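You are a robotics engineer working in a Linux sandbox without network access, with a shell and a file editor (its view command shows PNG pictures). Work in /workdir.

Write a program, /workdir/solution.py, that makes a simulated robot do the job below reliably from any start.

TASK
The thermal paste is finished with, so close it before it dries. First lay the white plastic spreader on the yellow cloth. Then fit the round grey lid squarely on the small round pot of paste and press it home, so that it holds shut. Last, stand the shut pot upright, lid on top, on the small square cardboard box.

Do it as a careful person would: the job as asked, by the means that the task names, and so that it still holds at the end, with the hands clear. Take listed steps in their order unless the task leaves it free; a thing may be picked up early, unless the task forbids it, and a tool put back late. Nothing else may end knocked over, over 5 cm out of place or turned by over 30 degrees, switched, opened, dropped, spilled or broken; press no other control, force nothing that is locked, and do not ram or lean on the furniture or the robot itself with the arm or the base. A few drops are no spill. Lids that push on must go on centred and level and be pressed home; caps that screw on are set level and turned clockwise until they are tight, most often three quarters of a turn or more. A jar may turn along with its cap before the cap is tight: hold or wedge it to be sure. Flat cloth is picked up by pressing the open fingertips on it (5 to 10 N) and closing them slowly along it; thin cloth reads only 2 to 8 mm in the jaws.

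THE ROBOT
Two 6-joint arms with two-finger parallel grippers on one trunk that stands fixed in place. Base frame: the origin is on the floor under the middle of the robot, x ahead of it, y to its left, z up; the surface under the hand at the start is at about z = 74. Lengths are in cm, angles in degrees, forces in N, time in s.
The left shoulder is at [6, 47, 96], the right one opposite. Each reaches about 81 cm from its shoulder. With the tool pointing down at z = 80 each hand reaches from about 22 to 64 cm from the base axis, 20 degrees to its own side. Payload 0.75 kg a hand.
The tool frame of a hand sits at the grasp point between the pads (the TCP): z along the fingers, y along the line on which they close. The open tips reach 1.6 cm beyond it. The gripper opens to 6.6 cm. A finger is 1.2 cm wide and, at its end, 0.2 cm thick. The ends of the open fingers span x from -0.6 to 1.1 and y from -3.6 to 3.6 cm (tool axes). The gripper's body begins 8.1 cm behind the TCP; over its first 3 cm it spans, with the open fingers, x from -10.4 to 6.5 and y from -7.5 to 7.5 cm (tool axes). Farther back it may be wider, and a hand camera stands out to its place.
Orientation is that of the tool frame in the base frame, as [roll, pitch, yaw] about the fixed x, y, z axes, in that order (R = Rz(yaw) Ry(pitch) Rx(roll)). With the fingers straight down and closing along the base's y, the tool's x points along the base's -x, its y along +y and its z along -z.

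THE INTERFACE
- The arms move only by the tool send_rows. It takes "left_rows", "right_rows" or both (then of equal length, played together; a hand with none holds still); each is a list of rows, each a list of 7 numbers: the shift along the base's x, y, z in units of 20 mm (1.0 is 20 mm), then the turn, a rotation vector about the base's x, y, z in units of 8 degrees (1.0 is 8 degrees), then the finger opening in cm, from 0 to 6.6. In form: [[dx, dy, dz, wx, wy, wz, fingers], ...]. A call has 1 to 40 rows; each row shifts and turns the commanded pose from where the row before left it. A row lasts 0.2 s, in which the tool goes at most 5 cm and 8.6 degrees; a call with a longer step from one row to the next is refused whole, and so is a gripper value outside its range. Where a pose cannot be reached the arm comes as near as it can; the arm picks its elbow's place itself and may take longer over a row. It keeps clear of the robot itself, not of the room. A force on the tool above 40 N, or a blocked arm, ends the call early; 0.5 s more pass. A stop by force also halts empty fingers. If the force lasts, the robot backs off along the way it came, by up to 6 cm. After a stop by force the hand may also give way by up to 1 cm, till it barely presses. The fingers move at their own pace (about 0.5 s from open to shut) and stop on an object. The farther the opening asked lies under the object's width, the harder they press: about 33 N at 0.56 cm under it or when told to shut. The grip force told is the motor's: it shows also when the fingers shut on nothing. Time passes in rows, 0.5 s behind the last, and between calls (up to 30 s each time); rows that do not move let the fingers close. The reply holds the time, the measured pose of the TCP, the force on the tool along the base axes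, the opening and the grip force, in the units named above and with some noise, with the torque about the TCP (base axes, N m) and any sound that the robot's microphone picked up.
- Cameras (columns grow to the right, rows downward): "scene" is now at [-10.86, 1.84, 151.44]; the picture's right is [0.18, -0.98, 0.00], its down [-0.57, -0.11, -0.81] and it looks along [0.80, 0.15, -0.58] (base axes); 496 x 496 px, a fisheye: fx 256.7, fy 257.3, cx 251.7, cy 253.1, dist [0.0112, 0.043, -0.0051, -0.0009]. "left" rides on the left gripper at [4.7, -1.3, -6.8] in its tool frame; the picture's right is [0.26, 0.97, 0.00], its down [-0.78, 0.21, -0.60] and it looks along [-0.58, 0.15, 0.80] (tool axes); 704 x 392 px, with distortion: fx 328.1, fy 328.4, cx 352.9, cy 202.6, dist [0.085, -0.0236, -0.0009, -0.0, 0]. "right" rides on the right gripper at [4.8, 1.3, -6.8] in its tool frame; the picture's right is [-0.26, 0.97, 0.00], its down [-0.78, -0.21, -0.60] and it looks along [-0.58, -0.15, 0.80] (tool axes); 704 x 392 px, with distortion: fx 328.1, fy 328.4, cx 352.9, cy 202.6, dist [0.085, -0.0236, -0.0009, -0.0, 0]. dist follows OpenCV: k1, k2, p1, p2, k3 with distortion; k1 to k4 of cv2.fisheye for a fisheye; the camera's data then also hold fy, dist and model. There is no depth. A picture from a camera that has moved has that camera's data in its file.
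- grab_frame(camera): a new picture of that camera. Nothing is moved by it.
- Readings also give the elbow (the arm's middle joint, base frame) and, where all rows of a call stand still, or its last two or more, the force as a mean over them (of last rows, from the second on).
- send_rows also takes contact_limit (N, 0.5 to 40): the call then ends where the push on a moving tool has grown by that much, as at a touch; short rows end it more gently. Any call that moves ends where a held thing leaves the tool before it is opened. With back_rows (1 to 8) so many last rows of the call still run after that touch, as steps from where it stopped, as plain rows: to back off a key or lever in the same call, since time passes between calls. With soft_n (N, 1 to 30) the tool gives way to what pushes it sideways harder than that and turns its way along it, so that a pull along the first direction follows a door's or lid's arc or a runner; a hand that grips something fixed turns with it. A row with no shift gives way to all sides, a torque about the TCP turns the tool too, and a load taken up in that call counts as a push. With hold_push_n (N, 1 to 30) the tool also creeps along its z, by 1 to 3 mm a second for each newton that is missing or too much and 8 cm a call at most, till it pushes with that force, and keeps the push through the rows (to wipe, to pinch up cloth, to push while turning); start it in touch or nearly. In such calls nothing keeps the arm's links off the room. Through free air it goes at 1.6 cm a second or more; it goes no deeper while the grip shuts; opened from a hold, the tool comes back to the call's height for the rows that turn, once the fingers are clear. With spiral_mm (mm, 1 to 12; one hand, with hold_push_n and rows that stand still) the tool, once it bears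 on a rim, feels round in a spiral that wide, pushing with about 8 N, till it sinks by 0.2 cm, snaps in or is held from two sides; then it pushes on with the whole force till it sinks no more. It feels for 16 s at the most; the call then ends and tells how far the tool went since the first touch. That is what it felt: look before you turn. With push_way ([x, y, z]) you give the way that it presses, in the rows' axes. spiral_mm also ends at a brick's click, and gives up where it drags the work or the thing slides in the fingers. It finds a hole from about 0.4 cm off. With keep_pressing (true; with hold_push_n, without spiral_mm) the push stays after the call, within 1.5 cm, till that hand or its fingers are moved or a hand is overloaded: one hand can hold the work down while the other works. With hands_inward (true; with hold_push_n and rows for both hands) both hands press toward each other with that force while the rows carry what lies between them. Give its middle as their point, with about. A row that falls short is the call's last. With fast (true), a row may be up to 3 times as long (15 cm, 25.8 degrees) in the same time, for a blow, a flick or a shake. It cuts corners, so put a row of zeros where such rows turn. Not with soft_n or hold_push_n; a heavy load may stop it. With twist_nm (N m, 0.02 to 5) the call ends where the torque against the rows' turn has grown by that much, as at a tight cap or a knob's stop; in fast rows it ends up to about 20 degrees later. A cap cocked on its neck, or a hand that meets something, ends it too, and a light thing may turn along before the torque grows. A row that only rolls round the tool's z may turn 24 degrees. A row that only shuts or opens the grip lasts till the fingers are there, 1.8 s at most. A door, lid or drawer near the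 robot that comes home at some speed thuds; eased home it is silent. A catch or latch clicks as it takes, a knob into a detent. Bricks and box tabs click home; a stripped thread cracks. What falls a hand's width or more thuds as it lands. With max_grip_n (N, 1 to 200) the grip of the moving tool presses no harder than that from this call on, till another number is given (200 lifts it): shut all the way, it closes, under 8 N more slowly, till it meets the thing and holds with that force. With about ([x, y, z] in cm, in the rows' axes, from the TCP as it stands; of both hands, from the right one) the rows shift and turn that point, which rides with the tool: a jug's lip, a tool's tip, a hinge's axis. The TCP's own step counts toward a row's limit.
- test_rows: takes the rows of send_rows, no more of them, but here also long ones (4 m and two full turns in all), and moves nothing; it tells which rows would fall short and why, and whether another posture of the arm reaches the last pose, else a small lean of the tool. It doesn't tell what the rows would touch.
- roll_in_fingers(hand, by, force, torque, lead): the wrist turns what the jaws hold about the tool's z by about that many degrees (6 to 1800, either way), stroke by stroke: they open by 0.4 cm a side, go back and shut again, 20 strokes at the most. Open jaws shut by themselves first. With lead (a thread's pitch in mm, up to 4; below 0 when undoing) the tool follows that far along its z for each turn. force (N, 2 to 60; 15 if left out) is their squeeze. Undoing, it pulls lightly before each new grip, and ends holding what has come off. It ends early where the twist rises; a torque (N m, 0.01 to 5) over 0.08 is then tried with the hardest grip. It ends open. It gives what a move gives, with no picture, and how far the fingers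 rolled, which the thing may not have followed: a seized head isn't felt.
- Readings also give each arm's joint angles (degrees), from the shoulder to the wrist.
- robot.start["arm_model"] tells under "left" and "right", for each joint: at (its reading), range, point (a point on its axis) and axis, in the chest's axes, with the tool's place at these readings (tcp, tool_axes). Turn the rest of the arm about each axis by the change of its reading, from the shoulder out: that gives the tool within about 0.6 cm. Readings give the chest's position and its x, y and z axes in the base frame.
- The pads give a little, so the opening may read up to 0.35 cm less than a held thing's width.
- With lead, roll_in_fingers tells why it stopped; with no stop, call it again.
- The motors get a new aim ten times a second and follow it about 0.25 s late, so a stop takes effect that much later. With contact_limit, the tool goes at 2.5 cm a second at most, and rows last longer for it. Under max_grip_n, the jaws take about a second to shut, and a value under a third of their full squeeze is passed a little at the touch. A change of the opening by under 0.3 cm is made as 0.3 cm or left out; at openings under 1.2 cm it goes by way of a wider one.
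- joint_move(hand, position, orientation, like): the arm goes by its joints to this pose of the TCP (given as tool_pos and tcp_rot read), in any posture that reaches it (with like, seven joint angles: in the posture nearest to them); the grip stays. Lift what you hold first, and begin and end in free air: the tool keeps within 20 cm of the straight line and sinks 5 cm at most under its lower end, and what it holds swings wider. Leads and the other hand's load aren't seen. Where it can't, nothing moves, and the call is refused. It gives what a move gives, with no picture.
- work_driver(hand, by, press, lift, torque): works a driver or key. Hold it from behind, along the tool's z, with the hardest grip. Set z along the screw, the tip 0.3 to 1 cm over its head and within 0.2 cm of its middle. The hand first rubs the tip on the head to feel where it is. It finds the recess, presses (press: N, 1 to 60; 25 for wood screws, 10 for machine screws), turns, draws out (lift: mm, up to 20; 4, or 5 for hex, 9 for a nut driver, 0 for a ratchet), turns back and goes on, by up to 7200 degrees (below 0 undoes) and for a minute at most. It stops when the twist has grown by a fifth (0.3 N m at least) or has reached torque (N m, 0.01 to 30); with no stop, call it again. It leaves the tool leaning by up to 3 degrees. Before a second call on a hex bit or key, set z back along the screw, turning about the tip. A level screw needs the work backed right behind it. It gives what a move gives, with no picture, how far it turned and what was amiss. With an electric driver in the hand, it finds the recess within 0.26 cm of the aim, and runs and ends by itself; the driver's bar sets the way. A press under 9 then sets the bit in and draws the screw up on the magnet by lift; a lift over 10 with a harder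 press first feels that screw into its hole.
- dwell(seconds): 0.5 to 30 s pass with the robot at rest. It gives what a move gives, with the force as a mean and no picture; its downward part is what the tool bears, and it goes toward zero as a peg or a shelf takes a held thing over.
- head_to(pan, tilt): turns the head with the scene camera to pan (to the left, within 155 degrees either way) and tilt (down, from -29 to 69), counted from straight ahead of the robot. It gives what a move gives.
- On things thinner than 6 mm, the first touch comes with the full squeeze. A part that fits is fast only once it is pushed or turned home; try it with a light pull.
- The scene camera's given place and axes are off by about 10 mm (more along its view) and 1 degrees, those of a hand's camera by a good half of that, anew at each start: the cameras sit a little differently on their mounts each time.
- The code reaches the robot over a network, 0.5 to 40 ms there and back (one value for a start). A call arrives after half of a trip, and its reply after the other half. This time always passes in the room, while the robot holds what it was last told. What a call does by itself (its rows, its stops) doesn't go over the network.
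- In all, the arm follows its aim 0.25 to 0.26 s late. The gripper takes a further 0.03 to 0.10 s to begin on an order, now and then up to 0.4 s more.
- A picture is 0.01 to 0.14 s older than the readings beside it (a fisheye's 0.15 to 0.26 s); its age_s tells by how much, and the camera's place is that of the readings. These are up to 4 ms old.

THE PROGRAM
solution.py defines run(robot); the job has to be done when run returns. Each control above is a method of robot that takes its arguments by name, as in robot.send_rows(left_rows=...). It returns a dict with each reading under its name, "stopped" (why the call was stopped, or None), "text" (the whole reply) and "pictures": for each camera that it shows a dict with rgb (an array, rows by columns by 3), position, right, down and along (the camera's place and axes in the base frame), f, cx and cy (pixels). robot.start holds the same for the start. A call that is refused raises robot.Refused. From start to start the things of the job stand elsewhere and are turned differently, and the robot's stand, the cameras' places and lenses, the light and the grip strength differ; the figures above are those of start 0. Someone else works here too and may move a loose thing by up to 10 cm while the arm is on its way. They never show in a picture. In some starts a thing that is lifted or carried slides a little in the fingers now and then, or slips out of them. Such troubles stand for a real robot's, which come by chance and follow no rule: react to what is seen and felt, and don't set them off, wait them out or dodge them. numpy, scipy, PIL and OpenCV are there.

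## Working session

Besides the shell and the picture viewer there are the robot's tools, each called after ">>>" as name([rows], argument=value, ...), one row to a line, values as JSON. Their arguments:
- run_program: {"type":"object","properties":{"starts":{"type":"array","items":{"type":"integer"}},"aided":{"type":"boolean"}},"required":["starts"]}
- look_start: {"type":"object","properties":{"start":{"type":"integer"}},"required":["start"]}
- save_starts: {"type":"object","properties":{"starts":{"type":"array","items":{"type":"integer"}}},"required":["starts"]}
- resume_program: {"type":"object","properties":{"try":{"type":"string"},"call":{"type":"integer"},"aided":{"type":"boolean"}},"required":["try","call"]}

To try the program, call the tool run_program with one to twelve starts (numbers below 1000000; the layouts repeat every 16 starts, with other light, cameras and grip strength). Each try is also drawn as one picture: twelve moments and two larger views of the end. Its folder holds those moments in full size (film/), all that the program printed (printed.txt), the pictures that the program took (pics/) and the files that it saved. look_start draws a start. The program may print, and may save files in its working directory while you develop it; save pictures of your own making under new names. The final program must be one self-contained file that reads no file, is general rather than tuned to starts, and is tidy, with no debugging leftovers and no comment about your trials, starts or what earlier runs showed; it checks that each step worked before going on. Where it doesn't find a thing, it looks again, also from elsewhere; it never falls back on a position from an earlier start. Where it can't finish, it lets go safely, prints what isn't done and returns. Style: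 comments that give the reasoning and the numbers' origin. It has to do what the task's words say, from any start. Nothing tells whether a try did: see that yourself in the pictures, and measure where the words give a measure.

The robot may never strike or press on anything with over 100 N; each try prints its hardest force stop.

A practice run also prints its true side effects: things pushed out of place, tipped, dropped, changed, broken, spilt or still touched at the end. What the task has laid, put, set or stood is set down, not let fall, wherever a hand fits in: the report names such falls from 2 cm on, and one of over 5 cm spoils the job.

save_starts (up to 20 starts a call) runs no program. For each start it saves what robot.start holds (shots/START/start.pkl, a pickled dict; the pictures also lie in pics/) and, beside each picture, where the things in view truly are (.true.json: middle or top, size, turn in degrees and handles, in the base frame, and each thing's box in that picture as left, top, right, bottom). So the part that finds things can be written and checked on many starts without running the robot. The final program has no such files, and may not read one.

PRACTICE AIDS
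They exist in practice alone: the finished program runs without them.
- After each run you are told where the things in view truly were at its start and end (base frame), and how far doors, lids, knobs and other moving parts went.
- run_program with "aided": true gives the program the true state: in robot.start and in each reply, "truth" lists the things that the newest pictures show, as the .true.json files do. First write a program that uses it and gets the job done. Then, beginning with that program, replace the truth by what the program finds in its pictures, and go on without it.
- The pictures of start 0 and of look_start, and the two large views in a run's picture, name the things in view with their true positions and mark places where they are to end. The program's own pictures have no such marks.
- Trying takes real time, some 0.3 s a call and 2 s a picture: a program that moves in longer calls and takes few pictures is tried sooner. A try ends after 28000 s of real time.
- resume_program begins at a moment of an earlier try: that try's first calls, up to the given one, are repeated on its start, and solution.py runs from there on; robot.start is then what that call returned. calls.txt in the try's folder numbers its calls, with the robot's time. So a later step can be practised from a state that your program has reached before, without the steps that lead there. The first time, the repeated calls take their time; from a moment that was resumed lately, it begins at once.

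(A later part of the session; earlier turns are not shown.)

```bash
cd /workdir && cat src/a_base.py src/d_arm.py
```

```text
"""Put the spreader on the cloth, shut the pot of paste and stand it on the box.

Lengths are in cm, angles in degrees, forces in N; places are in the base frame unless said otherwise.

The right arm does all the work. Its soft joints stick and jump by a millimetre or two and its readings
are some millimetres off, so every thing is measured against the fingertips in the hand camera's picture
just before it is touched, heights are found by touch, and the lid is centred by its own skirt.
"""
import copy
from contextlib import suppress
from dataclasses import dataclass

import cv2
import numpy as np
from scipy.optimize import least_squares
from scipy.spatial.transform import Rotation

UP = np.array([0.0, 0.0, 1.0])
TABLE = 74.0                                    # height of the desk, from the task
SHOULDER = np.array([6.0, -47.0, 96.0])         # the right one, from the task
TIP = 1.6                                       # the fingertips reach this far beyond the TCP
WORK_AREA = np.array([[12.0, -55.0], [84.0, 28.0]])     # the part of the desk about the right arm's reach

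# Measured sizes of the things. The radii are the mean ones of their faceted outlines.
LID_RADIUS, LID_HEIGHT = 2.09, 0.7
POT_RADIUS, POT_BORE, POT_HEIGHT = 1.91, 1.72, 2.0
SHUT_HEIGHT = 2.15                              # pot and lid, when the lid is home
BOX_SIDE, BOX_HEIGHT = 12.0, 9.0
CLOTH_SIDE = 15.5
# The round things, and how high their tops stand over the desk. "shut" is the pot with the lid on it.
ROUND = {"lid": LID_HEIGHT, "pot": POT_HEIGHT, "shut": SHUT_HEIGHT, "stood": BOX_HEIGHT + SHUT_HEIGHT}
SPREADER_SHAPE = np.array([[-4.1, -0.4], [1.9, -0.4], [1.9, -0.8], [4.1, -0.8],
                           [4.1, 0.8], [1.9, 0.8], [1.9, 0.4], [-4.1, 0.4]])


class Trouble(Exception):
    """A step did not go as planned; it is worth trying again from a fresh look."""


def turn(vector):
    return Rotation.from_rotvec(vector, degrees=True).as_matrix()


def turn_vector(rotation):
    return Rotation.from_matrix(rotation).as_rotvec(degrees=True)


def turn_onto(a, b):
    """The shortest rotation that takes direction a to direction b."""
    return Rotation.align_vectors([b], [a])[0].as_matrix()


def unit(v):
    return v / np.linalg.norm(v, axis=-1, keepdims=True)


def slant(normal):
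    return np.degrees(np.arccos(np.clip(normal[2], -1, 1)))


def heading(yaw):
    return turn([0, 0, yaw])[:, 0]


def bearing(place):
    """The yaw of the upright plane in which the right arm works when its hand is at this place."""
    return np.degrees(np.arctan2(place[1] - SHOULDER[1], place[0] - SHOULDER[0]))


def yaw_of(axes):
    """The yaw across which a tool with these axes closes."""
    return np.degrees(np.arctan2(-axes[0, 1], axes[1, 1]))


def spin_of(place, axes):
    """How far the wrist's last joint is rolled from the middle of its range in this pose."""
    return (yaw_of(axes) - bearing(place) + 180) % 360 - 180


def pointing(yaw, lean=0.0):
    """Tool axes with the fingers down, leant so that they point towards yaw; they close across yaw."""
    return turn([0, 0, yaw]) @ turn([0, -lean, 0]) @ np.diag([-1.0, 1.0, -1.0])


def at_height(place, z):
    return np.array([place[0], place[1], z])


def beyond_x(place, x):
    return np.array([max(place[0], x), place[1], place[2]])


# ---------------------------------------------------------------------------------------------- moving

JOINTS = [0, 1, 3, 4, 5, 6]                     # of the seven in the readings; the third is fixed
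WAIST, LIFT, WRIST = 0, 1, 4                    # among the six: turn about the upright, shoulder, wrist pitch
# Measured on these arms: how far a joint's command leads before its friction lets go (degrees), and its
# stiffness (N m per degree). The leads differ with posture and are corrected after each move.
FRICTION_LEAD = np.array([0.12, 1.1, 0.45, 0.2, 0.3, 0.2])
STIFFNESS = np.array([1.0, 4.6, 4.0, 0.2, 0.65, 0.2])


class Chain:
    """An arm's kinematics, from the model that the robot gives."""

    def __init__(self, start, side):
        model, chest = start["arm_model"][side], np.array(start["chest position"])
        self.rest, self.limits = np.array(model["at"])[JOINTS], np.array(model["range"])[JOINTS]
        self.points, self.axes = np.array(model["point"])[JOINTS] + chest, unit(np.array(model["axis"])[JOINTS])
        self.tcp = np.array(model["tcp"]) + chest
        self.tool = Rotation.from_matrix(np.array(model["tool_axes"]).T).as_matrix()

    def forward(self, joints):
        """The TCP, the tool's axes, and the Jacobian (cm and radians per radian)."""
        rotation, shift, axes, points = np.eye(3), np.zeros(3), [], []
        for axis, point, own in zip(self.axes, self.points, turn(self.axes * (joints - self.rest)[:, None])):
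            axes.append(rotation @ axis)
            points.append(rotation @ point + shift)
            shift, rotation = shift + rotation @ (point - own @ point), rotation @ own
        tcp = rotation @ self.tcp + shift
        return tcp, rotation @ self.tool, np.vstack([np.cross(axes, tcp - points).T, np.transpose(axes)])

    def pose(self, joints):
        return self.forward(joints)[:2]

    def inverse(self, place, axes, joints):
        """The joints for a pose, near the given ones. The damping keeps a straight wrist or arm from flailing."""
        joints = np.array(joints, float)
        weight = np.array([1, 1, 1, 20, 20, 20])            # a radian counts as the 20 cm from wrist to TCP
        for _ in range(40):
            tcp, tool, jacobian = self.forward(joints)
            jacobian = jacobian * weight[:, None]
            miss = np.r_[place - tcp, np.radians(turn_vector(axes @ tool.T))] * weight
            step = np.degrees(np.linalg.solve(jacobian.T @ jacobian + 0.5 * np.eye(6), jacobian.T @ miss))
            joints += step * 20 / max(20, abs(step).max())
            if abs(step).max() < 2e-3:
                break
        return joints

    def reaches(self, place, axes):
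        """Whether the pose is in reach with the elbow still bent and the wrist still bent downwards.

        The robot does not take the wrist through its singular straight, so all poses keep to one side of it.
        """
        joints = self.inverse(place, axes, [bearing(place), 20, 100, 0, 45, -spin_of(place, axes)])
        inside = (joints > self.limits[:, 0] + 10).all() and (joints < self.limits[:, 1] - 10).all()
        bent = joints[2] > 22 and joints[WRIST] * np.cos(np.radians(joints[WRIST - 1])) > 7
        return inside and bent and np.linalg.norm(self.pose(joints)[0] - place) < 0.1


class Arm:
    """One arm. The rows are worked out in joint space, so that each joint's friction can be allowed for."""

    def __init__(self, robot, side):
        self.robot, self.side, self.chain = robot, side, Chain(robot.start, side)
        self.heard = []
        self.take(robot.start)
        self.command, self.fingers = (self.place, self.axes), 6.6
        self.lead = {1: FRICTION_LEAD.copy(), -1: -FRICTION_LEAD}

    def take(self, reply):
        side = self.side
        self.place, self.opening = np.array(reply[side + "_tool_pos"]), reply[side + "_grip_width"]
        self.axes = Rotation.from_euler("xyz", reply[side + "_tcp_rot"], degrees=True).as_matrix()
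        self.force = np.array(reply.get(side + "_mean force", reply[side + "_wrist_force"]))
        # The pose is read more finely than the joint angles are.
        self.joints = self.chain.inverse(self.place, self.axes, np.array(reply[side + "_joint angles"])[JOINTS])
        self.heard += [line for line in reply["text"].splitlines() if line.startswith("heard")]
        see(self, reply)  #DBG

    def present_lead(self):
        return self.chain.inverse(*self.command, self.joints) - self.joints

    def slack(self):
        """The lead at which no joint is about to move."""
        return (self.lead[1] + self.lead[-1]) / 2

    def row(self, start, end, parts=1):
        shift, rotation = end[0] - start[0], turn_vector(end[1] @ start[1].T)
        return [float(v) for v in (*(shift / 2 / parts), *(rotation / 8 / parts), self.fingers)]

    def send(self, poses, rests=1):
        """Command these poses in turn, then rest. A call that the robot stops or cuts short raises Trouble."""
        rows = []
        for pose in poses:
            whole = self.row(self.command, pose)
            # A row may go 5 cm and 8.6 degrees.
            parts = int(np.ceil(max(np.linalg.norm(whole[:3]) / 2.45, np.linalg.norm(whole[3:6]) / 1.05, 1)))
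            rows += [self.row(self.command, pose, parts)] * parts
            self.command = pose
        rows += [[0.0] * 6 + [self.fingers]] * rests
        for first in range(0, len(rows), 40):
            reply = self.robot.send_rows(**{self.side + "_rows": rows[first:first + 40]})
            self.take(reply)
            if reply["stopped"] or "out of reach" in reply["text"]:
                dbg('SHORT', [l for l in reply['text'].splitlines() if 'out of reach' in l], self.place, self.command[0])  #DBG
                self.command = (self.place, self.axes)
                raise Trouble("the arm was stopped" if reply["stopped"] else "the arm fell short")

    def body_room(self, place, axes):
        """The room, roughly, that the robot's stand leaves for coming down to this pose.

        The commands lead by up to a centimetre, and the robot holds them back by some millimetres without a word.
        """
        for margin in (2.5, 1.0):
            high, low = (place + [-margin, 0, 3], axes), (place + [-margin, 0, -1], axes)
            reply = self.robot.test_rows(**{self.side + "_rows": [self.row(self.command, high), self.row(high, low)]})
            if "robot's body" not in reply["text"]:
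                return margin - 0.5
        return 0.0

    def move(self, place, axes, stride=3.0, rests=2, feeling=False):
        """Go in a straight line, stride cm a row; each joint's command leads by what its friction takes."""
        shift, rotation = place - self.place, turn_vector(axes @ self.axes.T)
        count = int(np.ceil(max(np.linalg.norm(shift) / stride, np.linalg.norm(rotation) / 7, 1)))
        joints = turned_at = self.joints
        lead, way, poses = self.present_lead(), np.zeros(6), []
        for part in np.arange(1, count + 1) / count:
            joints = self.chain.inverse(self.place + part * shift, turn(part * rotation) @ self.axes, joints)
            moving = abs(joints - turned_at) > [0.03, 0.03, 0.03, 0.1, 0.08, 0.3]       # above the readings' noise
            way, turned_at = np.where(moving, np.sign(joints - turned_at), way), np.where(moving, joints, turned_at)
            lead = np.where(way > 0, self.lead[1], np.where(way < 0, self.lead[-1], lead))
            poses.append(self.chain.pose(joints + lead))
        self.send(poses, rests)
        # A hand that has stayed above its aim may be resting on something, and then tells nothing of the friction.
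        if not (feeling and self.place[2] > place[2] + 0.05):
            for joint, left in enumerate(self.present_lead()):
                if way[joint]:
                    # Part of a change is the arm's sag, which counts both ways. No friction changes by over a degree.
                    change = np.clip(left - self.lead[way[joint]][joint], -1, 1)
                    self.lead[way[joint]][joint] += change
                    self.lead[-way[joint]][joint] += 0.3 * change

    def inch(self, place, slop=(0.03, 0.08, 0.06)):
        """A step of millimetres by waist, shoulder and wrist alone, with the other joints slack.

        The shoulder only ever lowers the hand, since turning it back shakes the wrist loose. slop is the miss
        (sideways, in height, in reach) for which the joint that would mend it is left alone.
        """
        used = [WAIST, LIFT, WRIST]
        jacobian = np.radians(self.chain.forward(self.joints)[2][:3, used])
        miss = place - self.place
        wanted = np.linalg.solve(jacobian, miss)
        if wanted[1] * -jacobian[2, 1] < slop[1]:
            wanted[[0, 2]], wanted[1] = np.linalg.solve(jacobian[:2, [0, 2]], miss[:2]), 0
        wanted[[0, 2]] *= (abs(wanted) * np.linalg.norm(jacobian, axis=0) > slop)[[0, 2]]
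        step = np.zeros(6)
        step[used] = wanted
        half = (self.lead[1] - self.lead[-1]) / 2
        resting = np.clip(self.present_lead(), self.slack() - 0.4 * half, self.slack() + 0.4 * half)
        resting[LIFT] = min(self.present_lead()[LIFT], self.slack()[LIFT] + 0.7 * half[LIFT])
        goal = self.joints + step
        self.send([self.chain.pose(goal + np.where(step > 0, self.lead[1], np.where(step < 0, self.lead[-1], resting)))])
        for joint in used:
            if step[joint]:
                way = np.sign(step[joint])
                self.lead[way][joint] += np.clip(0.7 * (goal - self.joints)[joint], -0.3, 0.3)
                self.lead[-way][joint] = way * min(way * self.lead[-way][joint], way * self.lead[way][joint] - 0.05)
        dbg('   inch', miss, '->', place - self.place)  #DBG

    def inch_down(self, place, in_line=lambda miss: True):
        """Sink to place by 3 mm at a time, until the height is met to 0.7 mm and the miss passes as in line."""
        for _ in range(8):
            self.inch(np.maximum(place, [-np.inf, -np.inf, self.place[2] - 0.3]))
            if self.place[2] < place[2] + 0.07 and in_line(place - self.place):
                break

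    def feel_down(self, place, axes, beyond):
        """Sink towards place and up to beyond cm past it. True, and at rest, once something bears the hand.

        The force reading is mostly friction, but the height is read to 0.1 mm. After a first move, which takes up
        the friction, the command only sinks: any correction would turn a joint back, and that makes the hand jump.
        The arm gives with 7 to 30 N for each cm. Where it is soft, friction alone may hold it for a few steps, but
        the force then reads under 7 N; so the lower the reading, the more steps have to pass without progress.
        """
        self.move(at_height(place, min(self.place[2] - 0.3, place[2] + 0.7)), axes, stride=0.5, rests=1, feeling=True)
        heights = [np.inf] * 3 + [self.place[2]]
        while self.place[2] > place[2] - beyond:
            self.send([(self.command[0] - 0.19 * UP, self.command[1])])
            heights.append(self.place[2])
            dbg('   feel', self.place - place, 'z', self.place[2], self.force[2])  #DBG
            if any(heights[-1 - steps] - heights[-1] < 0.05 * min(steps, 3) and self.force[2] > force
                   for steps, force in ((1, 17), (2, 7), (4, -np.inf))):
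                self.relax()
                return True
        return False

    def relax(self):
        self.send([self.chain.pose(self.joints + self.slack())])

    def press(self, most, done):
        """Press straight down in steps of 3 N until done() or the reading reaches most.

        A command that simply lay lower would also push sideways, because the joints differ in stiffness; so each
        joint is wound up by just the torque that the force needs.
        """
        joints = self.joints + self.slack()
        for step in range(20):
            if done() or self.force[2] > most:
                break
            jacobian = self.chain.forward(self.joints)[2][:3] / 100
            joints = joints + jacobian.T @ (-(9 if step == 0 else 3) * UP) / STIFFNESS
            self.send([self.chain.pose(joints)], rests=2)
            dbg('   press', self.place, self.force, self.heard)  #DBG
        self.relax()

    def grip(self, opening):
        self.fingers = opening
        self.send([], rests=6)                  # 0.5 s of travel, and up to 0.5 s before the fingers begin
```

```bash
cd /workdir && sed -n 272,342p src/e_job.py; cat src/z_dbg.py; cat dev/sum.sh; cat build.sh; ls dev dev/scen
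```

```text
    def next_step(self):
        if self.held:
            steps = {"spreader": self.lay_spreader, "pot": self.put_back, "lid": self.seat_lid, "shut": self.stand_pot}
            return steps[self.held.kind]
        if not self.ready:
            return self.prepare
        if not self.laid:
            return self.take_spreader
        return None if self.stood else self.tend_pot

    def prepare(self):
        """Clear the view, find the box, the only tall thing in the way, and calibrate the hand camera."""
        if self.scene is None:
            Arm(self.robot, "left").move(np.array([28.0, 38.0, 105.0]), pointing(0))
            self.survey()
        # The dark fingertips stand out against the cloth, which shows where the camera truly sits.
        cloth = self.find("cloth")
        poses = [pointing(bearing(cloth.top), lean) for lean in (15, 25, 35, 5)]
        self.travel(*self.choose([(viewpoint(cloth.top, axes, 15, 31), axes) for axes in poses], 6.6))
        shots = []
        for opening in (4.4, 2.0):
            self.arm.grip(opening)
            shots.append((self.eye.grab()[0], self.arm.opening))
        self.arm.grip(6.6)
        if not self.eye.calibrate(shots):
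            raise Trouble("the fingertips did not show against the cloth")
        self.find("box")
        self.ready = True

    def cloth_landing(self, lean, short):
        """The pose that lays the spreader's middle so many cm short of the cloth's."""
        middle = self.known["cloth"].top
        axes = pointing(bearing(middle), lean)
        place = middle - short * heading(bearing(middle)) - axes @ (self.held.top if self.held else TIP * UP)
        return at_height(place, TABLE + 0.2 + TIP), axes

    def lies_on_cloth(self, spreader):
        dbg('around', cloth_beside(self.view, spreader, np.arange(-3.5, 3.6)), true('cloth'))  #DBG
        return cloth_beside(self.view, spreader, np.arange(-3.5, 3.6)) > 0.8

    def take_spreader(self):
        def grasp(sight, flip, lean, along):
            return sight.top + along * heading(sight.yaw) + (TIP - 0.3) * UP, pointing(sight.yaw + flip, lean)

        spreader = self.find("spreader")
        on_cloth = self.lies_on_cloth(spreader)
        if on_cloth and not self.fell:
            self.laid = True
            return
        # It is laid with the lean that it was taken with, so that lean has to reach over the cloth.
        landings = {lean: self.cloth_landing(lean, 1) for lean in (10, 15, 0, 20, 30)}
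        leans = [lean for lean, (place, axes) in landings.items() if self.reaches(place + 3 * UP, axes)]
        # It balances 0.6 cm from its middle, towards the handle's end. Fingers that shut on the cloth would pinch it up.
        stations = sorted((-0.6, 0.8, -2.0, -3.3), key=lambda along: cloth_beside(self.view, spreader, along))
        ahead = 0 if np.cos(np.radians(spreader.yaw - bearing(spreader.top))) > 0 else 180
        ways = [(flip, lean, along) for along in stations for flip in (ahead, ahead + 180) for lean in leans]
        if spreader.top[0] < CLEAR_OF_STAND:
            # The fingers may have to come askew. As they shut, they turn the light spreader square to them.
            back = (BACKWARDS - spreader.yaw + 90) % 180 - 90
            square = BACKWARDS - spreader.yaw - back
            ways += [(square + np.clip(back, -skew, skew), 25, along) for skew in (0, 20, 40) for along in stations]
        place, axes, way = self.choose([(*grasp(spreader, *way), way) for way in ways], 2.8)
        over_cloth, cornered = cloth_beside(self.view, spreader, way[2]) > 0, way[1] not in leans
        self.travel(viewpoint(spreader.top, axes, 15, aside=0), axes)
        self.go(grasp(self.check("spreader", 2.5), *way)[0] + 2 * UP, axes)
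        place, axes = grasp(self.check("spreader"), *way)
        self.arm.grip(3.8 if cornered else 2.0 if over_cloth else 2.8)
        self.feel_down(place, axes, 1.0)
        if over_cloth:
            # The handle is 0.5 cm thick, so the tips can shut 0.2 cm clear of the cloth. Only sinking is that exact.


import pickle, traceback
np.set_printoptions(precision=2, suppress=True, linewidth=200)
_f = open('dbg.txt', 'w'); _S = {'t': 0, 'truth': [], 'views': [], 'n': 0}
def dbg(*a):
    _f.write('%5.0f ' % _S['t'] + ' '.join('%.2f' % x if isinstance(x, float) else str(x) for x in a) + '\n'); _f.flush()
def see(arm, reply):
    _S['t'] = reply['clock']; _S['truth'] = reply.get('truth', [])
    for t in _S['truth']:
        if 'centre' not in t or t['name'].startswith('case screw'): continue
        o = _S.setdefault('last', {}).get(t['name']); _S['last'][t['name']] = t['centre']
        if o is not None and np.linalg.norm(np.subtract(o, t['centre'])) > 1.0 and (arm.opening > 4.5 or np.linalg.norm(np.subtract(t['centre'], arm.place)) > 4):
            dbg('MOVED', t['name'], o, t['centre'], t.get('tilt'), 'tcp', arm.place)
    if arm.side == 'right' and getattr(arm, 'fingers', 1) == 0:
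        for t in _S['truth']:
            if t['name'].startswith(('paste spreader', 'lid of')) and (np.linalg.norm(np.subtract(t['centre'], arm.place)) < 3.5 or t['name'] in _S.get('rel', {})):
                rel = arm.axes.T @ np.subtract(t['centre'], arm.place); o = _S.setdefault('rel', {}).setdefault(t['name'], rel)
                if np.linalg.norm((rel - o)[[2]]) > 0.3 or np.linalg.norm(rel - o) > 0.9:
                    dbg('SLID', t['name'], o, rel, t['centre'], t.get('tilt'), 'w', arm.opening); _S['rel'][t['name']] = rel
    elif arm.side == 'right': _S['rel'] = {}
    if reply.get('stopped'): dbg('STOP', reply['stopped'])
    for l in reply['text'].splitlines():
        if l.startswith('heard'): dbg('HEARD', l)
def true(kind):
    n = {'spreader': 'paste spreader', 'pot': 'pot of', 'lid': 'lid of', 'shut': 'lid of', 'stood': 'lid of', 'box': 'boxed', 'cloth': 'yellow lint'}[kind]
    for t in _S['truth']:
        if t['name'].startswith(n): return 'T%s%s%s' % (kind, t['centre'], t.get('tilt', ''))
    return ''
def keep(view, eye):
    view.t = _S['t']; _S['views'].append(view); dbg('  pic', len(_S['views']) - 1)
def _pack(view):
    d = {k: v for k, v in vars(view).items() if k not in ('tone', 'rgb', 'held')}; d['rgb'] = view.rgb.astype(np.uint8); return d
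_run = run
def run(robot):
    try: _run(robot)
    except Exception:
        dbg(traceback.format_exc()); raise
    finally:
        if KEEP: pickle.dump([_pack(v) for v in _S['views']], open('views.pkl', 'wb'))
KEEP = True
#!/bin/bash
# usage: sum.sh prefix : one-line digest of each run's log
for d in /workdir/runs/$1_*; do echo "## $(basename $d)"; grep -h "TROUBLE\|SLID\|MOVED\|STOP\|SHORT\|Traceback\|Error\|  no \|final\|HEARD heard: [^s]" $d/dbg.txt | cut -c1-${W:-150} | head -${N:-14}; done
#!/bin/bash
cd /workdir
if [ "$1" = final ]; then cat src/[a-e]_*.py | grep -v '#DBG$' > solution.py; else cat src/[a-e]_*.py src/z_dbg.py $2 > solution.py; fi
python3 -m py_compile solution.py && wc -l solution.py
dev:
arm.py
b1.py
b2.py
b3.py
b4.py
c1.py
c2.py
cam.py
circ.py
e1.py
e2.py
e3.py
e4.py
e5.py
e6.py
e7.py
ed.py
explore_lib.py
full.py
full2.py
g1.py
g2.py
g3.py
h1.py
inject.py
k1.py
k2.py
kin.py
lib.py
log.sh
mont.py
off.py
p1.py
r1.py
r2.py
s1.py
s2.py
s3.py
s4.py
s5.py
s6.py
s7.py
scen
show.py
src_v1
sum.sh
t1.py
t2.py
t3.py
t4.py
t5.py
t6.py
v1.py
v2.py
v3.py
x1.py

dev/scen:
```

```bash
cd /workdir && cat src/b_vision.py
```

```text
# ---------------------------------------------------------------------------------------------- seeing

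class View:
    """A picture with its camera, and a mask of the pixels that nothing known hides."""

    def __init__(self, picture):
        # The level at which a camera saturates changes with its exposure; here it is brought to 255.
        self.rgb = picture["rgb"].astype(np.float32)
        self.rgb = np.minimum(self.rgb * float(255 / max(np.percentile(self.rgb, 99.7), 180)), 255)
        # The square root evens out the strength of edges in shade and in light.
        self.tone = cv2.GaussianBlur(np.sqrt(self.rgb / 255), (0, 0), 0.8)
        self.place = np.array(picture["position"], float)
        axes = np.array([picture["right"], picture["down"], picture["along"]]).T
        self.axes = Rotation.from_matrix(axes).as_matrix()
        self.focal = np.array([picture["f"], picture.get("fy", picture["f"])])
        self.middle = np.array([picture["cx"], picture["cy"]])
        self.dist = np.array(picture["dist"], float)
        self.fisheye = picture["model"] == "fisheye"
        self.free = np.pad(np.ones(np.subtract(self.rgb.shape[:2], 6), np.uint8), 3)

    def carried(self, shift, rotation):
        """The same picture with its camera turned about the origin and then shifted."""
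        view = copy.copy(self)
        view.place, view.axes = shift + rotation @ self.place, rotation @ self.axes
        return view

    def project(self, points):
        local = (points - self.place) @ self.axes
        xy = local[..., :2] / np.maximum(local[..., 2:], 0.05)
        r2, k = (xy ** 2).sum(-1, keepdims=True), self.dist
        if self.fisheye:
            r = np.sqrt(r2) + 1e-9
            a = np.arctan(r)
            xy = xy * a * (1 + k[0] * a ** 2 + k[1] * a ** 4 + k[2] * a ** 6 + k[3] * a ** 8) / r
        else:
            r2 = np.minimum(r2, 2.0)            # beyond the picture's corners the polynomial folds back
            p = k[[3, 2]]
            xy = xy * (1 + k[0] * r2 + k[1] * r2 ** 2 + k[4] * r2 ** 3 + 2 * (xy @ p)[..., None]) + p * r2
        return np.clip(xy * self.focal + self.middle, -5000, 5000)

    def hide(self, points):
        """Mask a convex body, with a margin of 4 px for its blurred edge."""
        hull = cv2.convexHull(self.project(points).round().astype(np.int32))
        self.free = self.free.copy()
        cv2.fillConvexPoly(self.free, hull, 0)
        cv2.polylines(self.free, [hull], True, 0, 8)

    def shows(self, pixels):
        return sample(self.free, pixels, cv2.INTER_NEAREST) > 0

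    def plan(self, z, scale):
        """The pixels of a grid over the work area at height z, scale points to the cm."""
        (x0, y0), (x1, y1) = WORK_AREA
        x, y = np.mgrid[x0:x1:1 / scale, y0:y1:1 / scale]
        return self.project(np.stack([x, y, np.full_like(x, z)], -1))

    def colours(self, points):
        pixels = self.project(points)
        return sample(self.rgb, pixels)[self.shows(pixels)]


def sample(image, pixels, how=cv2.INTER_LINEAR):
    grid = pixels.astype(np.float32).reshape(len(pixels), -1, 2)
    return cv2.remap(image, grid, None, how).reshape(pixels.shape[:-1] + image.shape[2:])


@dataclass
class Sight:
    """Where a thing was seen: the middle of its top, that face's normal, and how sure the fit is."""
    top: np.ndarray
    normal: np.ndarray
    yaw: float = 0.0
    support: float = 0.0                        # the share of the outline in view that lies on edges
    shown: int = 0                              # how many of the outline's points are in view


# An outline is an array of rows [point, tangent, side]. It runs anticlockwise as the camera sees it;
# side is 1 where the inside is the brighter, -1 where the outside is, and 0 where either may be.

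def polyline(corners, spacing, side):
    rows = []
    for a, b in zip(corners, corners[1:]):
        count = max(1, round(np.linalg.norm(b - a) / spacing))
        along = (np.arange(count)[:, None] + 0.5) / count
        rows.append(np.c_[a + (b - a) * along, np.tile(unit(b - a), (count, 1)), np.full(count, side)])
    return np.vstack(rows)


def polygon(shape, spacing):
    corners = np.c_[shape, np.zeros(len(shape))]
    return polyline(np.vstack([corners, corners[:1]]), spacing, 1)


def placed(outline, top, yaw):
    rotation = turn([0, 0, yaw])
    return np.c_[top + outline[:, :3] @ rotation.T, outline[:, 3:6] @ rotation.T, outline[:, 6]]


def circle(middle, normal, radius, side=0, count=72):
    a = unit(np.array([normal[2], 0, -normal[0]]))
    b = np.cross(normal, a)
    angle = np.linspace(0, 2 * np.pi, count, endpoint=False)[:, None]
    return np.c_[middle + radius * (np.cos(angle) * a + np.sin(angle) * b),
                 np.cos(angle) * b - np.sin(angle) * a, np.full(count, side)]


def square(side):
    return np.array([[-1, -1], [1, -1], [1, 1], [-1, 1]]) * side / 2


def trace(view, outline):
    """An outline's pixels, and the picture's direction out of it at each."""
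    pixels = view.project(outline[:, :3])
    tangent = unit(view.project(outline[:, :3] + 0.01 * outline[:, 3:6]) - pixels + 1e-9)
    return pixels, np.c_[-tangent[:, 1], tangent[:, 0]]


def edge_strength(fall, side):
    return np.where(side == 0, np.linalg.norm(fall, axis=-1) / np.sqrt(3), side * fall.mean(-1))


def find_edges(view, outline, reach):
    """For each outline point, the best edge within reach pixels across the outline."""
    pixels, outward = trace(view, outline)
    steps = np.arange(-reach - 1, reach + 1.01, 0.25)
    probes = pixels[:, None] + steps[:, None] * outward[:, None]
    tones = sample(view.tone, probes, cv2.INTER_CUBIC)
    fall = tones[:, :-6] - tones[:, 6:]         # over 1.5 px, from inside to outside
    steps, probes, strength = steps[3:-3], probes[:, 3:-3], edge_strength(fall, outline[:, 6:])
    peak = (strength >= np.roll(strength, 1, 1)) & (strength >= np.roll(strength, -1, 1)) & view.shows(probes)
    peak[:, [0, -1]] = False
    # A strong edge counts for little more than a fair one, so that the nearer of two wins.
    merit = peak * np.tanh(strength / 0.04) * np.exp(-0.5 * (steps / reach) ** 2)
    rows, best = np.arange(len(outline)), merit.argmax(1)
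    found = peak[rows, best] & (strength[rows, best] > 0.008)       # above the cameras' grain
    return probes[rows, best], outward, found, view.shows(pixels)


def fit_outline(sketch, guess, spread, reaches):
    """Move a model onto the picture's edges, searching ever closer.

    sketch(x) gives pairs (view, outline) for the parameters x, which are expected within spread of guess.
    Returns x and, for all outline points, which of them lie on an edge and which are in view.
    """
    x = guess = np.array(guess, float)
    for reach in reaches:
        edges = [find_edges(view, outline, reach) for view, outline in sketch(x)]
        where, outward, found, shown = (np.concatenate(part) for part in zip(*edges))
        noise = max(0.35, reach / 6)

        def misses(x):
            pixels = np.vstack([view.project(outline[:, :3]) for view, outline in sketch(x)])
            return ((pixels - where) * outward).sum(1)

        def cost(x):
            miss = misses(x)[found & shown] / noise
            # Cauchy's loss, so that points on shadows and print pull but little.
            return np.r_[np.sign(miss) * np.sqrt(np.log1p(miss ** 2)), (x - guess) / spread]

        x = least_squares(cost, x, x_scale=spread, method="lm", xtol=1e-4, ftol=1e-4, max_nfev=80).x
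    return x, found & shown & (abs(misses(x)) < 0.9), shown


def share(on_edge, shown):
    return on_edge.sum() / max(shown.sum(), 8)


def match_shape(view, outline, z, scale, yaws, count):
    """The likeliest places and yaws of a flat outline at height z, by the run of the edges in plan."""
    pixels = view.plan(z, scale)
    tone = cv2.GaussianBlur(sample(view.tone, pixels), (0, 0), 1.2)
    gx, gy = cv2.Sobel(tone, -1, 0, 1) / 8, cv2.Sobel(tone, -1, 1, 0) / 8
    # With doubled angles an edge counts the same whichever of its sides is the brighter.
    doubled = ((gx + 1j * gy) ** 2).mean(2)
    doubled *= cv2.erode(view.shows(pixels).astype(np.uint8), np.ones((5, 5))) / (abs(doubled) + 0.01 ** 2)
    field = [np.ascontiguousarray(part, np.float32) for part in (doubled.real, doubled.imag)]
    half = int(np.linalg.norm(outline[:, :2], axis=1).max() * scale) + 2
    scores = []
    for yaw in yaws:
        spin = np.exp(1j * np.radians(yaw))
        spot = (outline[:, 0] + 1j * outline[:, 1]) * spin * scale + half * (1 + 1j)
        kernel = np.zeros((2 * half + 1,) * 2, complex)
        np.add.at(kernel, (spot.real.round().astype(int), spot.imag.round().astype(int)),
                  -((outline[:, 3] + 1j * outline[:, 4]) * spin) ** 2 / len(outline))
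        scores.append(sum(cv2.filter2D(f, -1, k.astype(np.float32), borderType=cv2.BORDER_CONSTANT)
                          for f, k in zip(field, (kernel.real, kernel.imag))))
    score, which = np.max(scores, 0), np.argmax(scores, 0)
    sights = []
    for _ in range(count):
        i, j = np.unravel_index(score.argmax(), score.shape)
        sights.append(Sight(at_height(WORK_AREA[0] + np.array([i, j]) / scale, z), UP, yaws[which[i, j]], score[i, j]))
        cv2.circle(score, (int(j), int(i)), half // 2, -1.0, -1)
    return [sight for sight in sights if sight.support > 0.12]


def facing(view, ring):
    """Which points of a ring lie on the side of its cylinder that the camera sees."""
    middle = ring[:, :3].mean(0)
    return (unit(ring[:, :3] - middle) * unit(view.place - ring[:, :3])).sum(1) > 0.08


def round_rings(view, kind, guess):
    """A function that draws the rings that show, about as at guess, of the lid or of the open pot."""
    radius, height = (POT_RADIUS, POT_HEIGHT) if kind == "pot" else (LID_RADIUS, LID_HEIGHT)
    near = facing(view, circle(guess.top - height * guess.normal, guess.normal, radius))

    def draw(top, normal):
        # The white pot is brighter than all about it; the glossy grey lid and the desk change with the light.
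        side = int(kind == "pot")
        rings = [circle(top, normal, radius, side), circle(top - height * normal, normal, radius, side)[near]]
        return np.vstack(rings + [circle(top, normal, POT_BORE, -1)] * side)
    return draw


def fit_round(view, kind, guess, spread):
    """Fit a round thing; spread holds the doubt about x, y, z and the tilt. A circle of known size gives all."""
    draw = round_rings(view, kind, guess)

    def normal(x):
        return turn([x[3], x[4], 0]) @ guess.normal

    x, on_edge, shown = fit_outline(lambda x: [(view, draw(x[:3], normal(x)))], [*guess.top, 0, 0],
                                    np.array([*spread, spread[3]]), (2.5, 2, 1.5, 1.5))
    return Sight(x[:3], normal(x), 0.0, share(on_edge, shown), shown.sum())


def seek_round(view, kind, guess, spread=(1.0, 1.0, 0.7, 4.0), normals=()):
    """Like fit_round, from a rougher guess. The rings lie so close together that a fit could catch on the wrong
    one, so first all shifts within 0.8 cm are tried in the picture, all these normals, and all sizes unless z is known."""
    height_known = spread[2] < 0.3
    middle = view.project(guess.top)
    per_cm = (view.project(guess.top + 0.1 * view.axes.T[:2]) - middle) / 0.1
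    span = np.arange(0, 0.8 * per_cm[0, 0], 1.5)
    shifts = np.stack(np.meshgrid(*[np.r_[-span[:0:-1], span]] * 2), -1).reshape(-1, 1, 2)
    sizes = (1.0,) if height_known else np.arange(0.91, 1.1, 0.03)
    trials = []
    for normal in [guess.normal, *normals]:
        outline = round_rings(view, kind, Sight(guess.top, normal))(guess.top, normal)[::2]
        pixels, outward = trace(view, outline)
        scores = []
        for size in sizes:
            spots = middle + size * (pixels - middle) + shifts
            fall = sample(view.tone, spots - 1.2 * outward) - sample(view.tone, spots + 1.2 * outward)
            scores.append((np.tanh(edge_strength(fall, outline[:, 6]) / 0.03) * view.shows(spots)).sum(1))
        size, shift = np.unravel_index(np.argmax(scores), np.shape(scores))
        ray = guess.top + view.axes[:, :2] @ np.linalg.solve(per_cm.T, shifts[shift, 0]) - view.place
        length = (guess.top[2] - view.place[2]) / ray[2] if height_known else 1 / sizes[size]
        trials.append(Sight(view.place + length * ray, normal, 0.0, np.max(scores)))
    best = sorted(trials, key=lambda trial: -trial.support)[:5]
    sight = max((fit_round(view, kind, trial, spread) for trial in best), key=lambda fit: fit.support)
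    # Which part of the wall shows depends on the fit, so a second round settles it.
    return sight if height_known else fit_round(view, kind, sight, spread)


def fit_flat(view, outline, guess, reaches, spread=(1.0, 1.0, 0.4, 8.0)):
    """Fit a level outline; spread holds the doubt about x, y, z and the yaw."""
    x, on_edge, shown = fit_outline(lambda x: [(view, placed(outline, x[:3], x[3]))],
                                    [*guess.top, guess.yaw], np.array(spread), reaches)
    # Edges that all run one way leave open where the thing lies along them.
    lengthwise = abs(outline[on_edge, 3]) > 0.5
    pinned = min(lengthwise.sum(), (~lengthwise).sum()) >= 3
    return Sight(x[:3], UP, x[3], share(on_edge, shown) * pinned, shown.sum())
```

```bash
cd /workdir && cat src/c_find.py
```

```text
def likely_places(view, kind):
    """Places where the picture may show this thing, the likeliest first."""
    if kind == "cloth":
        return yellow_square(view)
    if kind == "box":
        sights = match_shape(view, polygon(square(BOX_SIDE), 0.5), TABLE + BOX_HEIGHT, 2.5, range(0, 90, 6), 12)
        return [sight for sight in sights if is_box_top(view, sight)]
    if kind == "spreader":
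        sights = match_shape(view, polygon(SPREADER_SHAPE, 0.25), TABLE + 0.3, 6, range(0, 360, 8), 30)
        # Glints on the things at the desk's back look like it, but lie beyond where the hand could take it.
        return [sight for sight in sights if np.linalg.norm(sight.top - SHOULDER) < 75 and is_white_stick(view, sight)]
    rim = circle(np.zeros(3), UP, POT_RADIUS if kind == "pot" else LID_RADIUS)
    sights = match_shape(view, rim, TABLE + ROUND[kind], 6, [0], 20)
    if not view.fisheye:
        return [sight for sight in sights if kind == "pot" or is_plain_grey(view, sight)]
    # From afar the two round things differ only in that the open pot is the brighter.
    pair = [sight for sight in sights[:2] if sight.support > 0.55]
    pair.sort(key=lambda sight: view.colours(circle(sight.top, UP, 1.2)[:, :3]).sum(), reverse=kind == "pot")
    return pair + sights[len(pair):]


def is_yellow(rgb):
    """Red and green alike and far above blue; cardboard has clearly less green than red."""
    red, green, blue = np.moveaxis(rgb, -1, 0)
    # A camera that exposes for the dark desk saturates the cloth's red and green, and its blue then catches up.
    glaring = (np.minimum(red, green) > 215) & (blue <= np.minimum(red, green))
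    return glaring | (blue < 0.68 * green) & (green > 0.78 * red) & (green < 1.12 * red) & (green > 45)


def yellow_square(view):
    """Where a square of the cloth's size covers the most yellow and the least else; hidden parts don't count."""
    scale = 2
    pixels = view.plan(TABLE, scale)
    shown = view.shows(pixels)
    votes = (np.where(is_yellow(sample(view.rgb, pixels)), 1, -2) * shown).astype(np.float32)
    grid = np.stack(np.mgrid[-24:25, -24:25], -1) / scale
    yaws = range(0, 90, 6)
    kernels = [(abs(grid @ turn([0, 0, yaw])[:2, :2]).max(-1) < CLOTH_SIDE / 2).astype(np.float32) for yaw in yaws]
    scores = np.array([cv2.filter2D(votes, -1, k / k.sum(), borderType=cv2.BORDER_CONSTANT) for k in kernels])
    if scores.max() < 0.15:
        return []
    # Of a cloth that is seen in part, many places fit equally well; their middle is the safest.
    best = np.argwhere(scores > scores.max() - 0.01)
    middle = WORK_AREA[0] + best[:, 1:].mean(0) / scale
    return [Sight(at_height(middle, TABLE), UP, yaws[best[0, 0]], scores.max())]


def patch(sight, xs, ys):
    x, y = np.meshgrid(xs, ys)
    return sight.top + np.c_[x.ravel(), y.ravel(), 0 * x.ravel()] @ turn([0, 0, sight.yaw]).T


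def is_box_top(view, sight):
    """The top is tan with a teal band; the mat is green all over, and the cloth and the disks have no teal."""
    red, green, blue = view.colours(patch(sight, *[np.linspace(-5.3, 5.3, 16)] * 2)).T
    if len(red) < 80:
        return False
    teal = (green > 1.12 * red) & (green > 60)
    # In full light the tan's red and green both saturate, and at last its blue does too.
    tan = (red > 1.08 * blue) & (red > 0.97 * green) & (red > 90) | (red > 240)
    return 0.06 < teal.mean() < 0.65 and tan.mean() > 0.25


def is_white_stick(view, sight):
    """It has more blue than what lies on either side, be that the yellow cloth or the dark desk."""
    pixels = view.project(patch(sight, np.linspace(-3.6, 3.6, 16), [0, 1.2, -1.2])).reshape(3, -1, 2)
    middle, left, right = sample(view.rgb, pixels)[..., 2]
    shown = view.shows(pixels).all(0)
    beside = np.maximum(left, right)
    # A fifth more, or, where the cloth glares, a good part of what is left up to saturation.
    return share((middle - beside > np.minimum(0.2 * beside, 0.4 * (255 - beside))) & shown, shown) > 0.5


def cloth_share(view, points):
    colours = view.colours(points)
    return is_yellow(colours).sum() / max(len(colours), 1)


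def cloth_beside(view, spreader, along):
    """The share of cloth in what lies on both sides of the spreader, so many cm from its middle towards the blade."""
    return cloth_share(view, patch(spreader, np.atleast_1d(along), [-1.6, -1.2, 1.2, 1.6]))


def sharpen(view, kind, guess):
    """Measure the thing that is about at guess in a hand camera's picture; None if it is not that thing."""
    if kind == "cloth":
        return guess
    if kind == "box":
        fits = [fit_flat(view, polygon(square(BOX_SIDE), 0.5), guess, (reach, 12, 6, 3)) for reach in (12, 32)]
        sight = max(fits, key=lambda fit: fit.support)
        return sight if sight.support > 0.45 and sight.shown > 33 and is_box_top(view, sight) else None
    if kind == "spreader":
        return white_spreader(view, guess)
    return open_pot(view, guess) if kind == "pot" else closed_top(view, kind, guess)


def white_spreader(view, guess):
    """Any bright line fits the handle; only the blade tells the spreader, and its one end from the other."""
    turned = Sight(guess.top - 2.2 * heading(guess.yaw), UP, guess.yaw + 180)       # about the handle's middle
    blade_hidden = []
    for start in (guess, turned):
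        # The thin blade lies 0.3 cm under the handle's top, and so does the outline where the handle's side shows.
        outline = polygon(SPREADER_SHAPE, 0.2)
        rows, of_blade = placed(outline, start.top, start.yaw), outline[:, 0] > 1.85
        outline[of_blade | (((view.place - rows[:, :3]) * np.cross(rows[:, 3:6], UP)).sum(1) > 0), 2] = -0.3
        fits = [fit_flat(view, outline, start, (reach, 12, 6, 3)) for reach in (12, 28)]
        sight = max(fits, key=lambda fit: fit.support)
        if sight.support > 0.55 and sight.shown > 44 and is_white_stick(view, sight):
            blade = fit_flat(view, outline[of_blade], sight, (4, 2), (0.2, 0.2, 0.3, 3.0))
            if blade.shown < 27:
                blade_hidden.append(sight)
            elif blade.support > 0.6:
                return sight
    return blade_hidden[0] if blade_hidden else None


def open_pot(view, guess):
    pot = seek_round(view, "pot", guess)
    return pot if pot.support > 0.7 and pot.shown > 80 and abs(pot.top[2] - TABLE - POT_HEIGHT) < 1.2 else None


def closed_top(view, kind, guess):
    lid = seek_round(view, "lid", guess)
    if lid.support > 0.5 and (lid.support < 0.85 or slant(lid.normal) > 4):
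        # It may lean on the pot, which tilts it by up to 40 degrees.
        normals = [turn(tilt * heading(yaw)) @ UP for tilt in (10, 20, 30, 40) for yaw in range(0, 360, 600 // tilt)]
        other = seek_round(view, "lid", lid, (1.0, 1.0, 0.7, 8.0), [UP, *normals])
        # Where shade hides the edge between top and wall, many tilts fit about as well; level is then the likeliest.
        lid = max(lid, other, key=lambda fit: fit.support - 0.05 * (slant(fit.normal) > 4))
    # A lid on the pot is 1.5 cm higher than one by itself, and heights are seen to about 0.6 cm.
    at_its_height = abs(lid.top[2] - TABLE - ROUND[kind]) < 0.9
    if not (lid.support > 0.7 and lid.shown > 55 and at_its_height and is_plain_grey(view, lid)):
        return None
    # The open pot with its grey paste fits a lid's outline too, but it alone has a second edge inside its rim.
    ray = lid.top - view.place
    behind = view.place + ray * (TABLE + POT_HEIGHT - view.place[2]) / ray[2]
    return None if open_pot(view, Sight(behind, UP)) else lid


def is_plain_grey(view, sight):
    """The lid's top has no print and little colour; only soft shadows cross it."""
    pixels = view.project(circle(sight.top, sight.normal, 1.3, count=120)[:, :3])
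    tones = sample(view.tone, pixels)[view.shows(pixels)]
    if len(tones) < 30:
        return False
    mean = tones.mean(0)
    return abs(np.diff(tones, axis=0)).mean() < 0.012 and np.ptp(mean) < 0.2 * mean.max()


def recognise(view, kind, near):
    """The thing in a hand camera's picture, as far from near as someone may have moved it and a guess may be off."""
    guesses = [guess for guess in likely_places(view, kind) if np.linalg.norm((guess.top - near)[:2]) < 15][:4]
    if kind in ROUND:
        guesses.append(Sight(at_height(near, TABLE + ROUND[kind]), UP))
    for guess in guesses:
        sight = sharpen(view, kind, guess)
        if sight:
            return sight
    return None


# The finger's shape in tool axes, fitted to its silhouette: a tip 1.0 wide and 0.15 thick, from which
# the edges spread by these amounts for each cm up the finger.
FINGER_X = ((0.5, 0.165), (-0.5, -0.35))        # the side towards the camera, and the one away from it
FINGER_Y = ((0.0, 0.095), (0.15, 0.52))         # the inner face and the outer one


def finger_corners(opening, hand, back):
    """The corners near-inner, near-outer, far-inner, far-outer of one finger, back cm up from its tip."""
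    return np.array([[x + dx * back, hand * (opening / 2 + y + dy * back), TIP - back]
                     for x, dx in FINGER_X for y, dy in FINGER_Y])


def finger_outline(opening):
    rows = []
    for hand in (-1, 1):
        tip, up = finger_corners(opening, hand, 0), finger_corners(opening, hand, 1.5)
        rows.append(polyline(np.array([up[1], tip[1], tip[0], tip[2], up[2]])[::hand], 0.12, -1))
    return np.vstack(rows)


def held_lid(view, guess):
    """The lid in the fingers. It may have slid along them, or pivoted about the line on which they close."""
    spread = (0.3, 0.3, 0.3, 5.0)
    sight = fit_round(view, "lid", guess, spread)
    if sight.support < 0.8:
        normals = [view.tool @ turn([0, pitch, 0]) @ -UP for pitch in range(-30, 61, 6)]
        # Beyond the fingertips it would have dropped out.
        slides = np.arange(0, max(TIP - (guess.top - view.tcp) @ view.tool[:, 2], 0.1), 0.7)
        other = max((seek_round(view, "lid", Sight(guess.top + slide * view.tool[:, 2], guess.normal), spread, normals)
                     for slide in slides), key=lambda fit: fit.support)
        if other.support > sight.support + 0.1:
            return other
    return sight


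def foot_shows(view, lid):
    """Whether the near edge of the pot's foot shows where it must if the pot hangs from this lid."""
    foot = circle(lid.top - SHUT_HEIGHT * lid.normal, lid.normal, POT_RADIUS)
    pixels, outward = trace(view, foot[facing(view, foot)])
    shown = view.shows(pixels - 3 * outward)
    fall = sample(view.tone, pixels - 3 * outward) - sample(view.tone, pixels + 3 * outward)
    dbg('  foot', share((edge_strength(fall, 0) > 0.03) & shown, shown), shown.sum())  #DBG
    return share((edge_strength(fall, 0) > 0.03) & shown, shown) > 0.5


class HandCamera:
    """The right hand's camera, with what has been learnt about its mount and the tool's true tilt."""

    def __init__(self, robot, arm):
        self.robot, self.arm = robot, arm
        view = View(robot.start["pictures"]["right"]).carried(-arm.axes.T @ arm.place, arm.axes.T)
        self.told_place, self.told_axes = view.place, view.axes
        self.mount = np.zeros(6)                # shift and turn from the told mount to the true one
        self.tilt = np.eye(3)                   # from the tool's axes as read to its true ones

    def grab(self):
        """A new picture in tool axes, by the told mount, and the tool's pose as read with it."""
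        view = View(self.robot.grab_frame(camera="right")["pictures"]["right"])
        axes = view.axes @ self.told_axes.T
        place = view.place - axes @ self.told_place
        view.place, view.axes = self.told_place, self.told_axes
        return view, place, axes

    @staticmethod
    def remounted(view, mount):
        rotation = turn(mount[3:])
        return view.carried(view.place + mount[:3] - rotation @ view.place, rotation)

    def calibrate(self, shots):
        """Fit the mount to the fingertips in pairs (picture, opening); False if they did not stand out."""
        def sketch(mount):
            return [(self.remounted(view, mount), finger_outline(opening)) for view, opening in shots]

        # The task gives about 0.6 cm (more along the view) and 0.6 degrees for the mount's error. From over a
        # centimetre off, the fit may catch on the fingers' dark pads; it is then begun again from other shifts.
        best = 0.7
        for shift in sorted(np.mgrid[-1:2, -1:2, -1:2].reshape(3, -1).T, key=np.linalg.norm):
            guess, spread = np.r_[shift, 0, 0, 0], np.array([1, 1, 1, 0.6, 0.6, 0.6])
            mount, on_edge, shown = fit_outline(sketch, guess, spread, (50, 25, 12, 6, 3, 2))
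            dbg('calib', mount, share(on_edge, shown))  #DBG
            if share(on_edge, shown) > best:
                self.mount, best = mount, share(on_edge, shown)
            if best > 0.85:
                break
        return best > 0.7

    def look(self):
        """A new picture in the base frame with the fingers masked; tcp and tool give the tool's pose in it."""
        view, place, axes = self.grab()
        view = self.remounted(view, self.mount)
        for hand in (-1, 1):
            view.hide(np.vstack([finger_corners(self.arm.opening, hand, back) for back in (0, 3, 5, 6.5)]))
        view = view.carried(place, self.tilt @ axes)
        view.tcp, view.tool = place, self.tilt @ axes
        keep(view, self)  #DBG
        return view

    def level_by(self, view, sight):
        """A round top that lies flat shows how the tool truly tilts. Returns the sight put right by that."""
        if sight.support < 0.7 or slant(sight.normal) > 7:
            return sight
        correction = turn_onto(sight.normal, UP)
        self.tilt = correction @ self.tilt
        return Sight(view.tcp + correction @ (sight.top - view.tcp), UP, sight.yaw, sight.support, sight.shown)
```

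```bash
cd /workdir && grep -n "press\|STOP\|HEARD" runs/036_start117/dbg.txt | head -30 | cut -c1-170; echo; grep -h "   press" runs/03[3-6]_*/dbg.txt | grep snap | sed 's/.*\] \[\(.*\)\] \[.*/\1/' | awk '{print sqrt($1*$1+$2*$2+$3*$3), $3}' | sort -n | tail -25 | tr '\n' ';'; cat dev/inject.py | head -60
```

```text
92:  115    press [ 32.24 -20.18  77.93] [ 1.51 -2.16  6.23] []
93:  116    press [ 32.21 -20.17  77.92] [ 3.11 -0.85  9.67] []
94:  117    press [ 32.13 -20.14  77.92] [ 4.38  1.1  10.43] []
95:  118    press [ 32.11 -20.15  77.87] [ 6.45  3.05 13.32] []
96:  119 STOP stopped in row 1 (right hand): the force on the tool passed its limit at 40 N (the readings are from after the stop); the commanded pose is now the measured
97:  119 HEARD heard: snap
111:  137    press [ 32.87 -20.04  77.88] [7.56 6.52 1.9 ] []
112:  138    press [ 32.86 -20.05  77.87] [10.63  9.55  6.68] []
113:  139    press [ 32.82 -20.06  77.87] [7.08 6.6  5.3 ] []
114:  140    press [ 32.73 -20.12  77.86] [5.3  5.24 7.86] []
115:  141    press [ 32.71 -20.13  77.86] [ 9.31  8.28 11.79] []
116:  142    press [ 32.68 -20.13  77.86] [ 6.02  4.86 12.57] []
117:  143    press [ 32.66 -20.15  77.86] [ 5.72  4.62 14.28] []
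118:  144    press [ 32.65 -20.16  77.85] [10.8  10.41 19.03] []
119:  146    press [ 32.62 -20.19  77.85] [ 8.82  7.87 19.63] []
120:  147    press [ 32.58 -20.21  77.85] [ 8.59  7.05 22.9 ] []
121:  148    press [ 32.57 -20.24  77.84] [ 9.38  9.49 25.42] []
122:  149    press [ 32.55 -20.25  77.84] [11.21 11.42 29.23] []
123:  150    press [ 32.54 -20.26  77.83] [ 9.11  8.12 30.65] []
124:  151    press [ 32.53 -20.26  77.8 ] [ 6.31  5.85 31.92] []
125:  152 STOP stopped in row 3 (right hand): the force on the tool passed its limit at 40 N (the readings are from after the stop); the commanded pose is now the measure
140:  173    press [ 31.69 -20.08  77.85] [4.06 4.07 0.92] []
141:  174    press [ 31.68 -20.09  77.84] [7.71 8.04 6.57] []
142:  175    press [ 31.67 -20.09  77.83] [ 8.33  8.56 10.74] []
143:  176    press [ 31.66 -20.1   77.83] [ 7.19  7.25 11.9 ] []
144:  177    press [ 31.64 -20.13  77.84] [ 6.17  6.67 13.22] []
145:  178    press [ 31.63 -20.15  77.84] [ 6.54  8.56 14.97] []
146:  179    press [ 31.62 -20.15  77.83] [ 4.8   4.97 18.76] []
147:  180    press [ 31.61 -20.16  77.83] [ 1.6   2.75 19.21] []
148:  182    press [ 31.6  -20.18  77.82] [ 6.53  7.69 20.7 ] []

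7.37006 6.93;12.201 11.49;12.7779 8.19;13.9716 11.3;14.0307 10.33;16.1368 15.65;17.0202 16.25;17.4274 17.21;20.0684 16.37;21.2867 15.7;25.1897 20.89;
import os
def _scenario():
    for f in sorted(os.listdir('/workdir/dev/scen')):
        try:
            os.remove('/workdir/dev/scen/' + f); return f.split('-')[1]
        except OSError: pass
SC = {'name': None, 'done': False}
_travel, _take_pot, _look = Job.travel, Job.take_pot, Job.look
def drop(self):
    SC['done'] = True; dbg('INJECT', SC['name'], self.arm.place)
    self.arm.grip(self.arm.opening + 1.5); self.arm.grip(0); dbg('INJECTED', true('spreader'), true('lid'), true('pot'))
    raise Trouble('injected slip')
def travel(self, place, axes):
    n, h = SC['name'], self.held and self.held.kind
    if h and not SC['done']:
        here = self.arm.place.copy()
        def part(t, up=1.5):
            _travel(self, here + t * (place - here) * [1, 1, 0] + up * UP, turn(t * turn_vector(axes @ self.axes().T)) @ self.axes()); drop(self)
        if h == 'spreader':
            d = np.linalg.norm((place - here)[:2])
            if n == 'sp_cloth': part(0.85)
            if n == 'sp_edge': part(1 - 8 / d)
            if n == 'sp_desk': part(0.2)
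        if h == 'lid':
            d = np.linalg.norm((place - here)[:2])
            if n == 'lid_desk': part(0.3, 2)
            if n == 'lid_pot': part(1, 2.5)
            if n == 'lid_off': part(1 - 2.3 / d, 2.5)
            if n == 'lid_off2': part(1 - 1.2 / d, 2.5)
            if n == 'lid_aside':
                SC['done'] = True; _travel(self, place, axes); self.lay_lid_aside(); raise Trouble('injected crooked')
        if h == 'shut':
            if n == 'pot_low': drop(self)
            if n == 'pot_high': part(0.2, 8)
            if n == 'pot_box': _travel(self, place, axes); drop(self)
            if n == 'regrip':
                SC['done'] = True; self.put_back(); raise Trouble('injected regrip')
    _travel(self, place, axes)
Job.travel = travel
_run0 = _run
def _run(robot):
    SC['name'] = _scenario(); SC['done'] = False; dbg('SCENARIO', SC['name']); print('scenario', SC['name']); _run0(robot)
```

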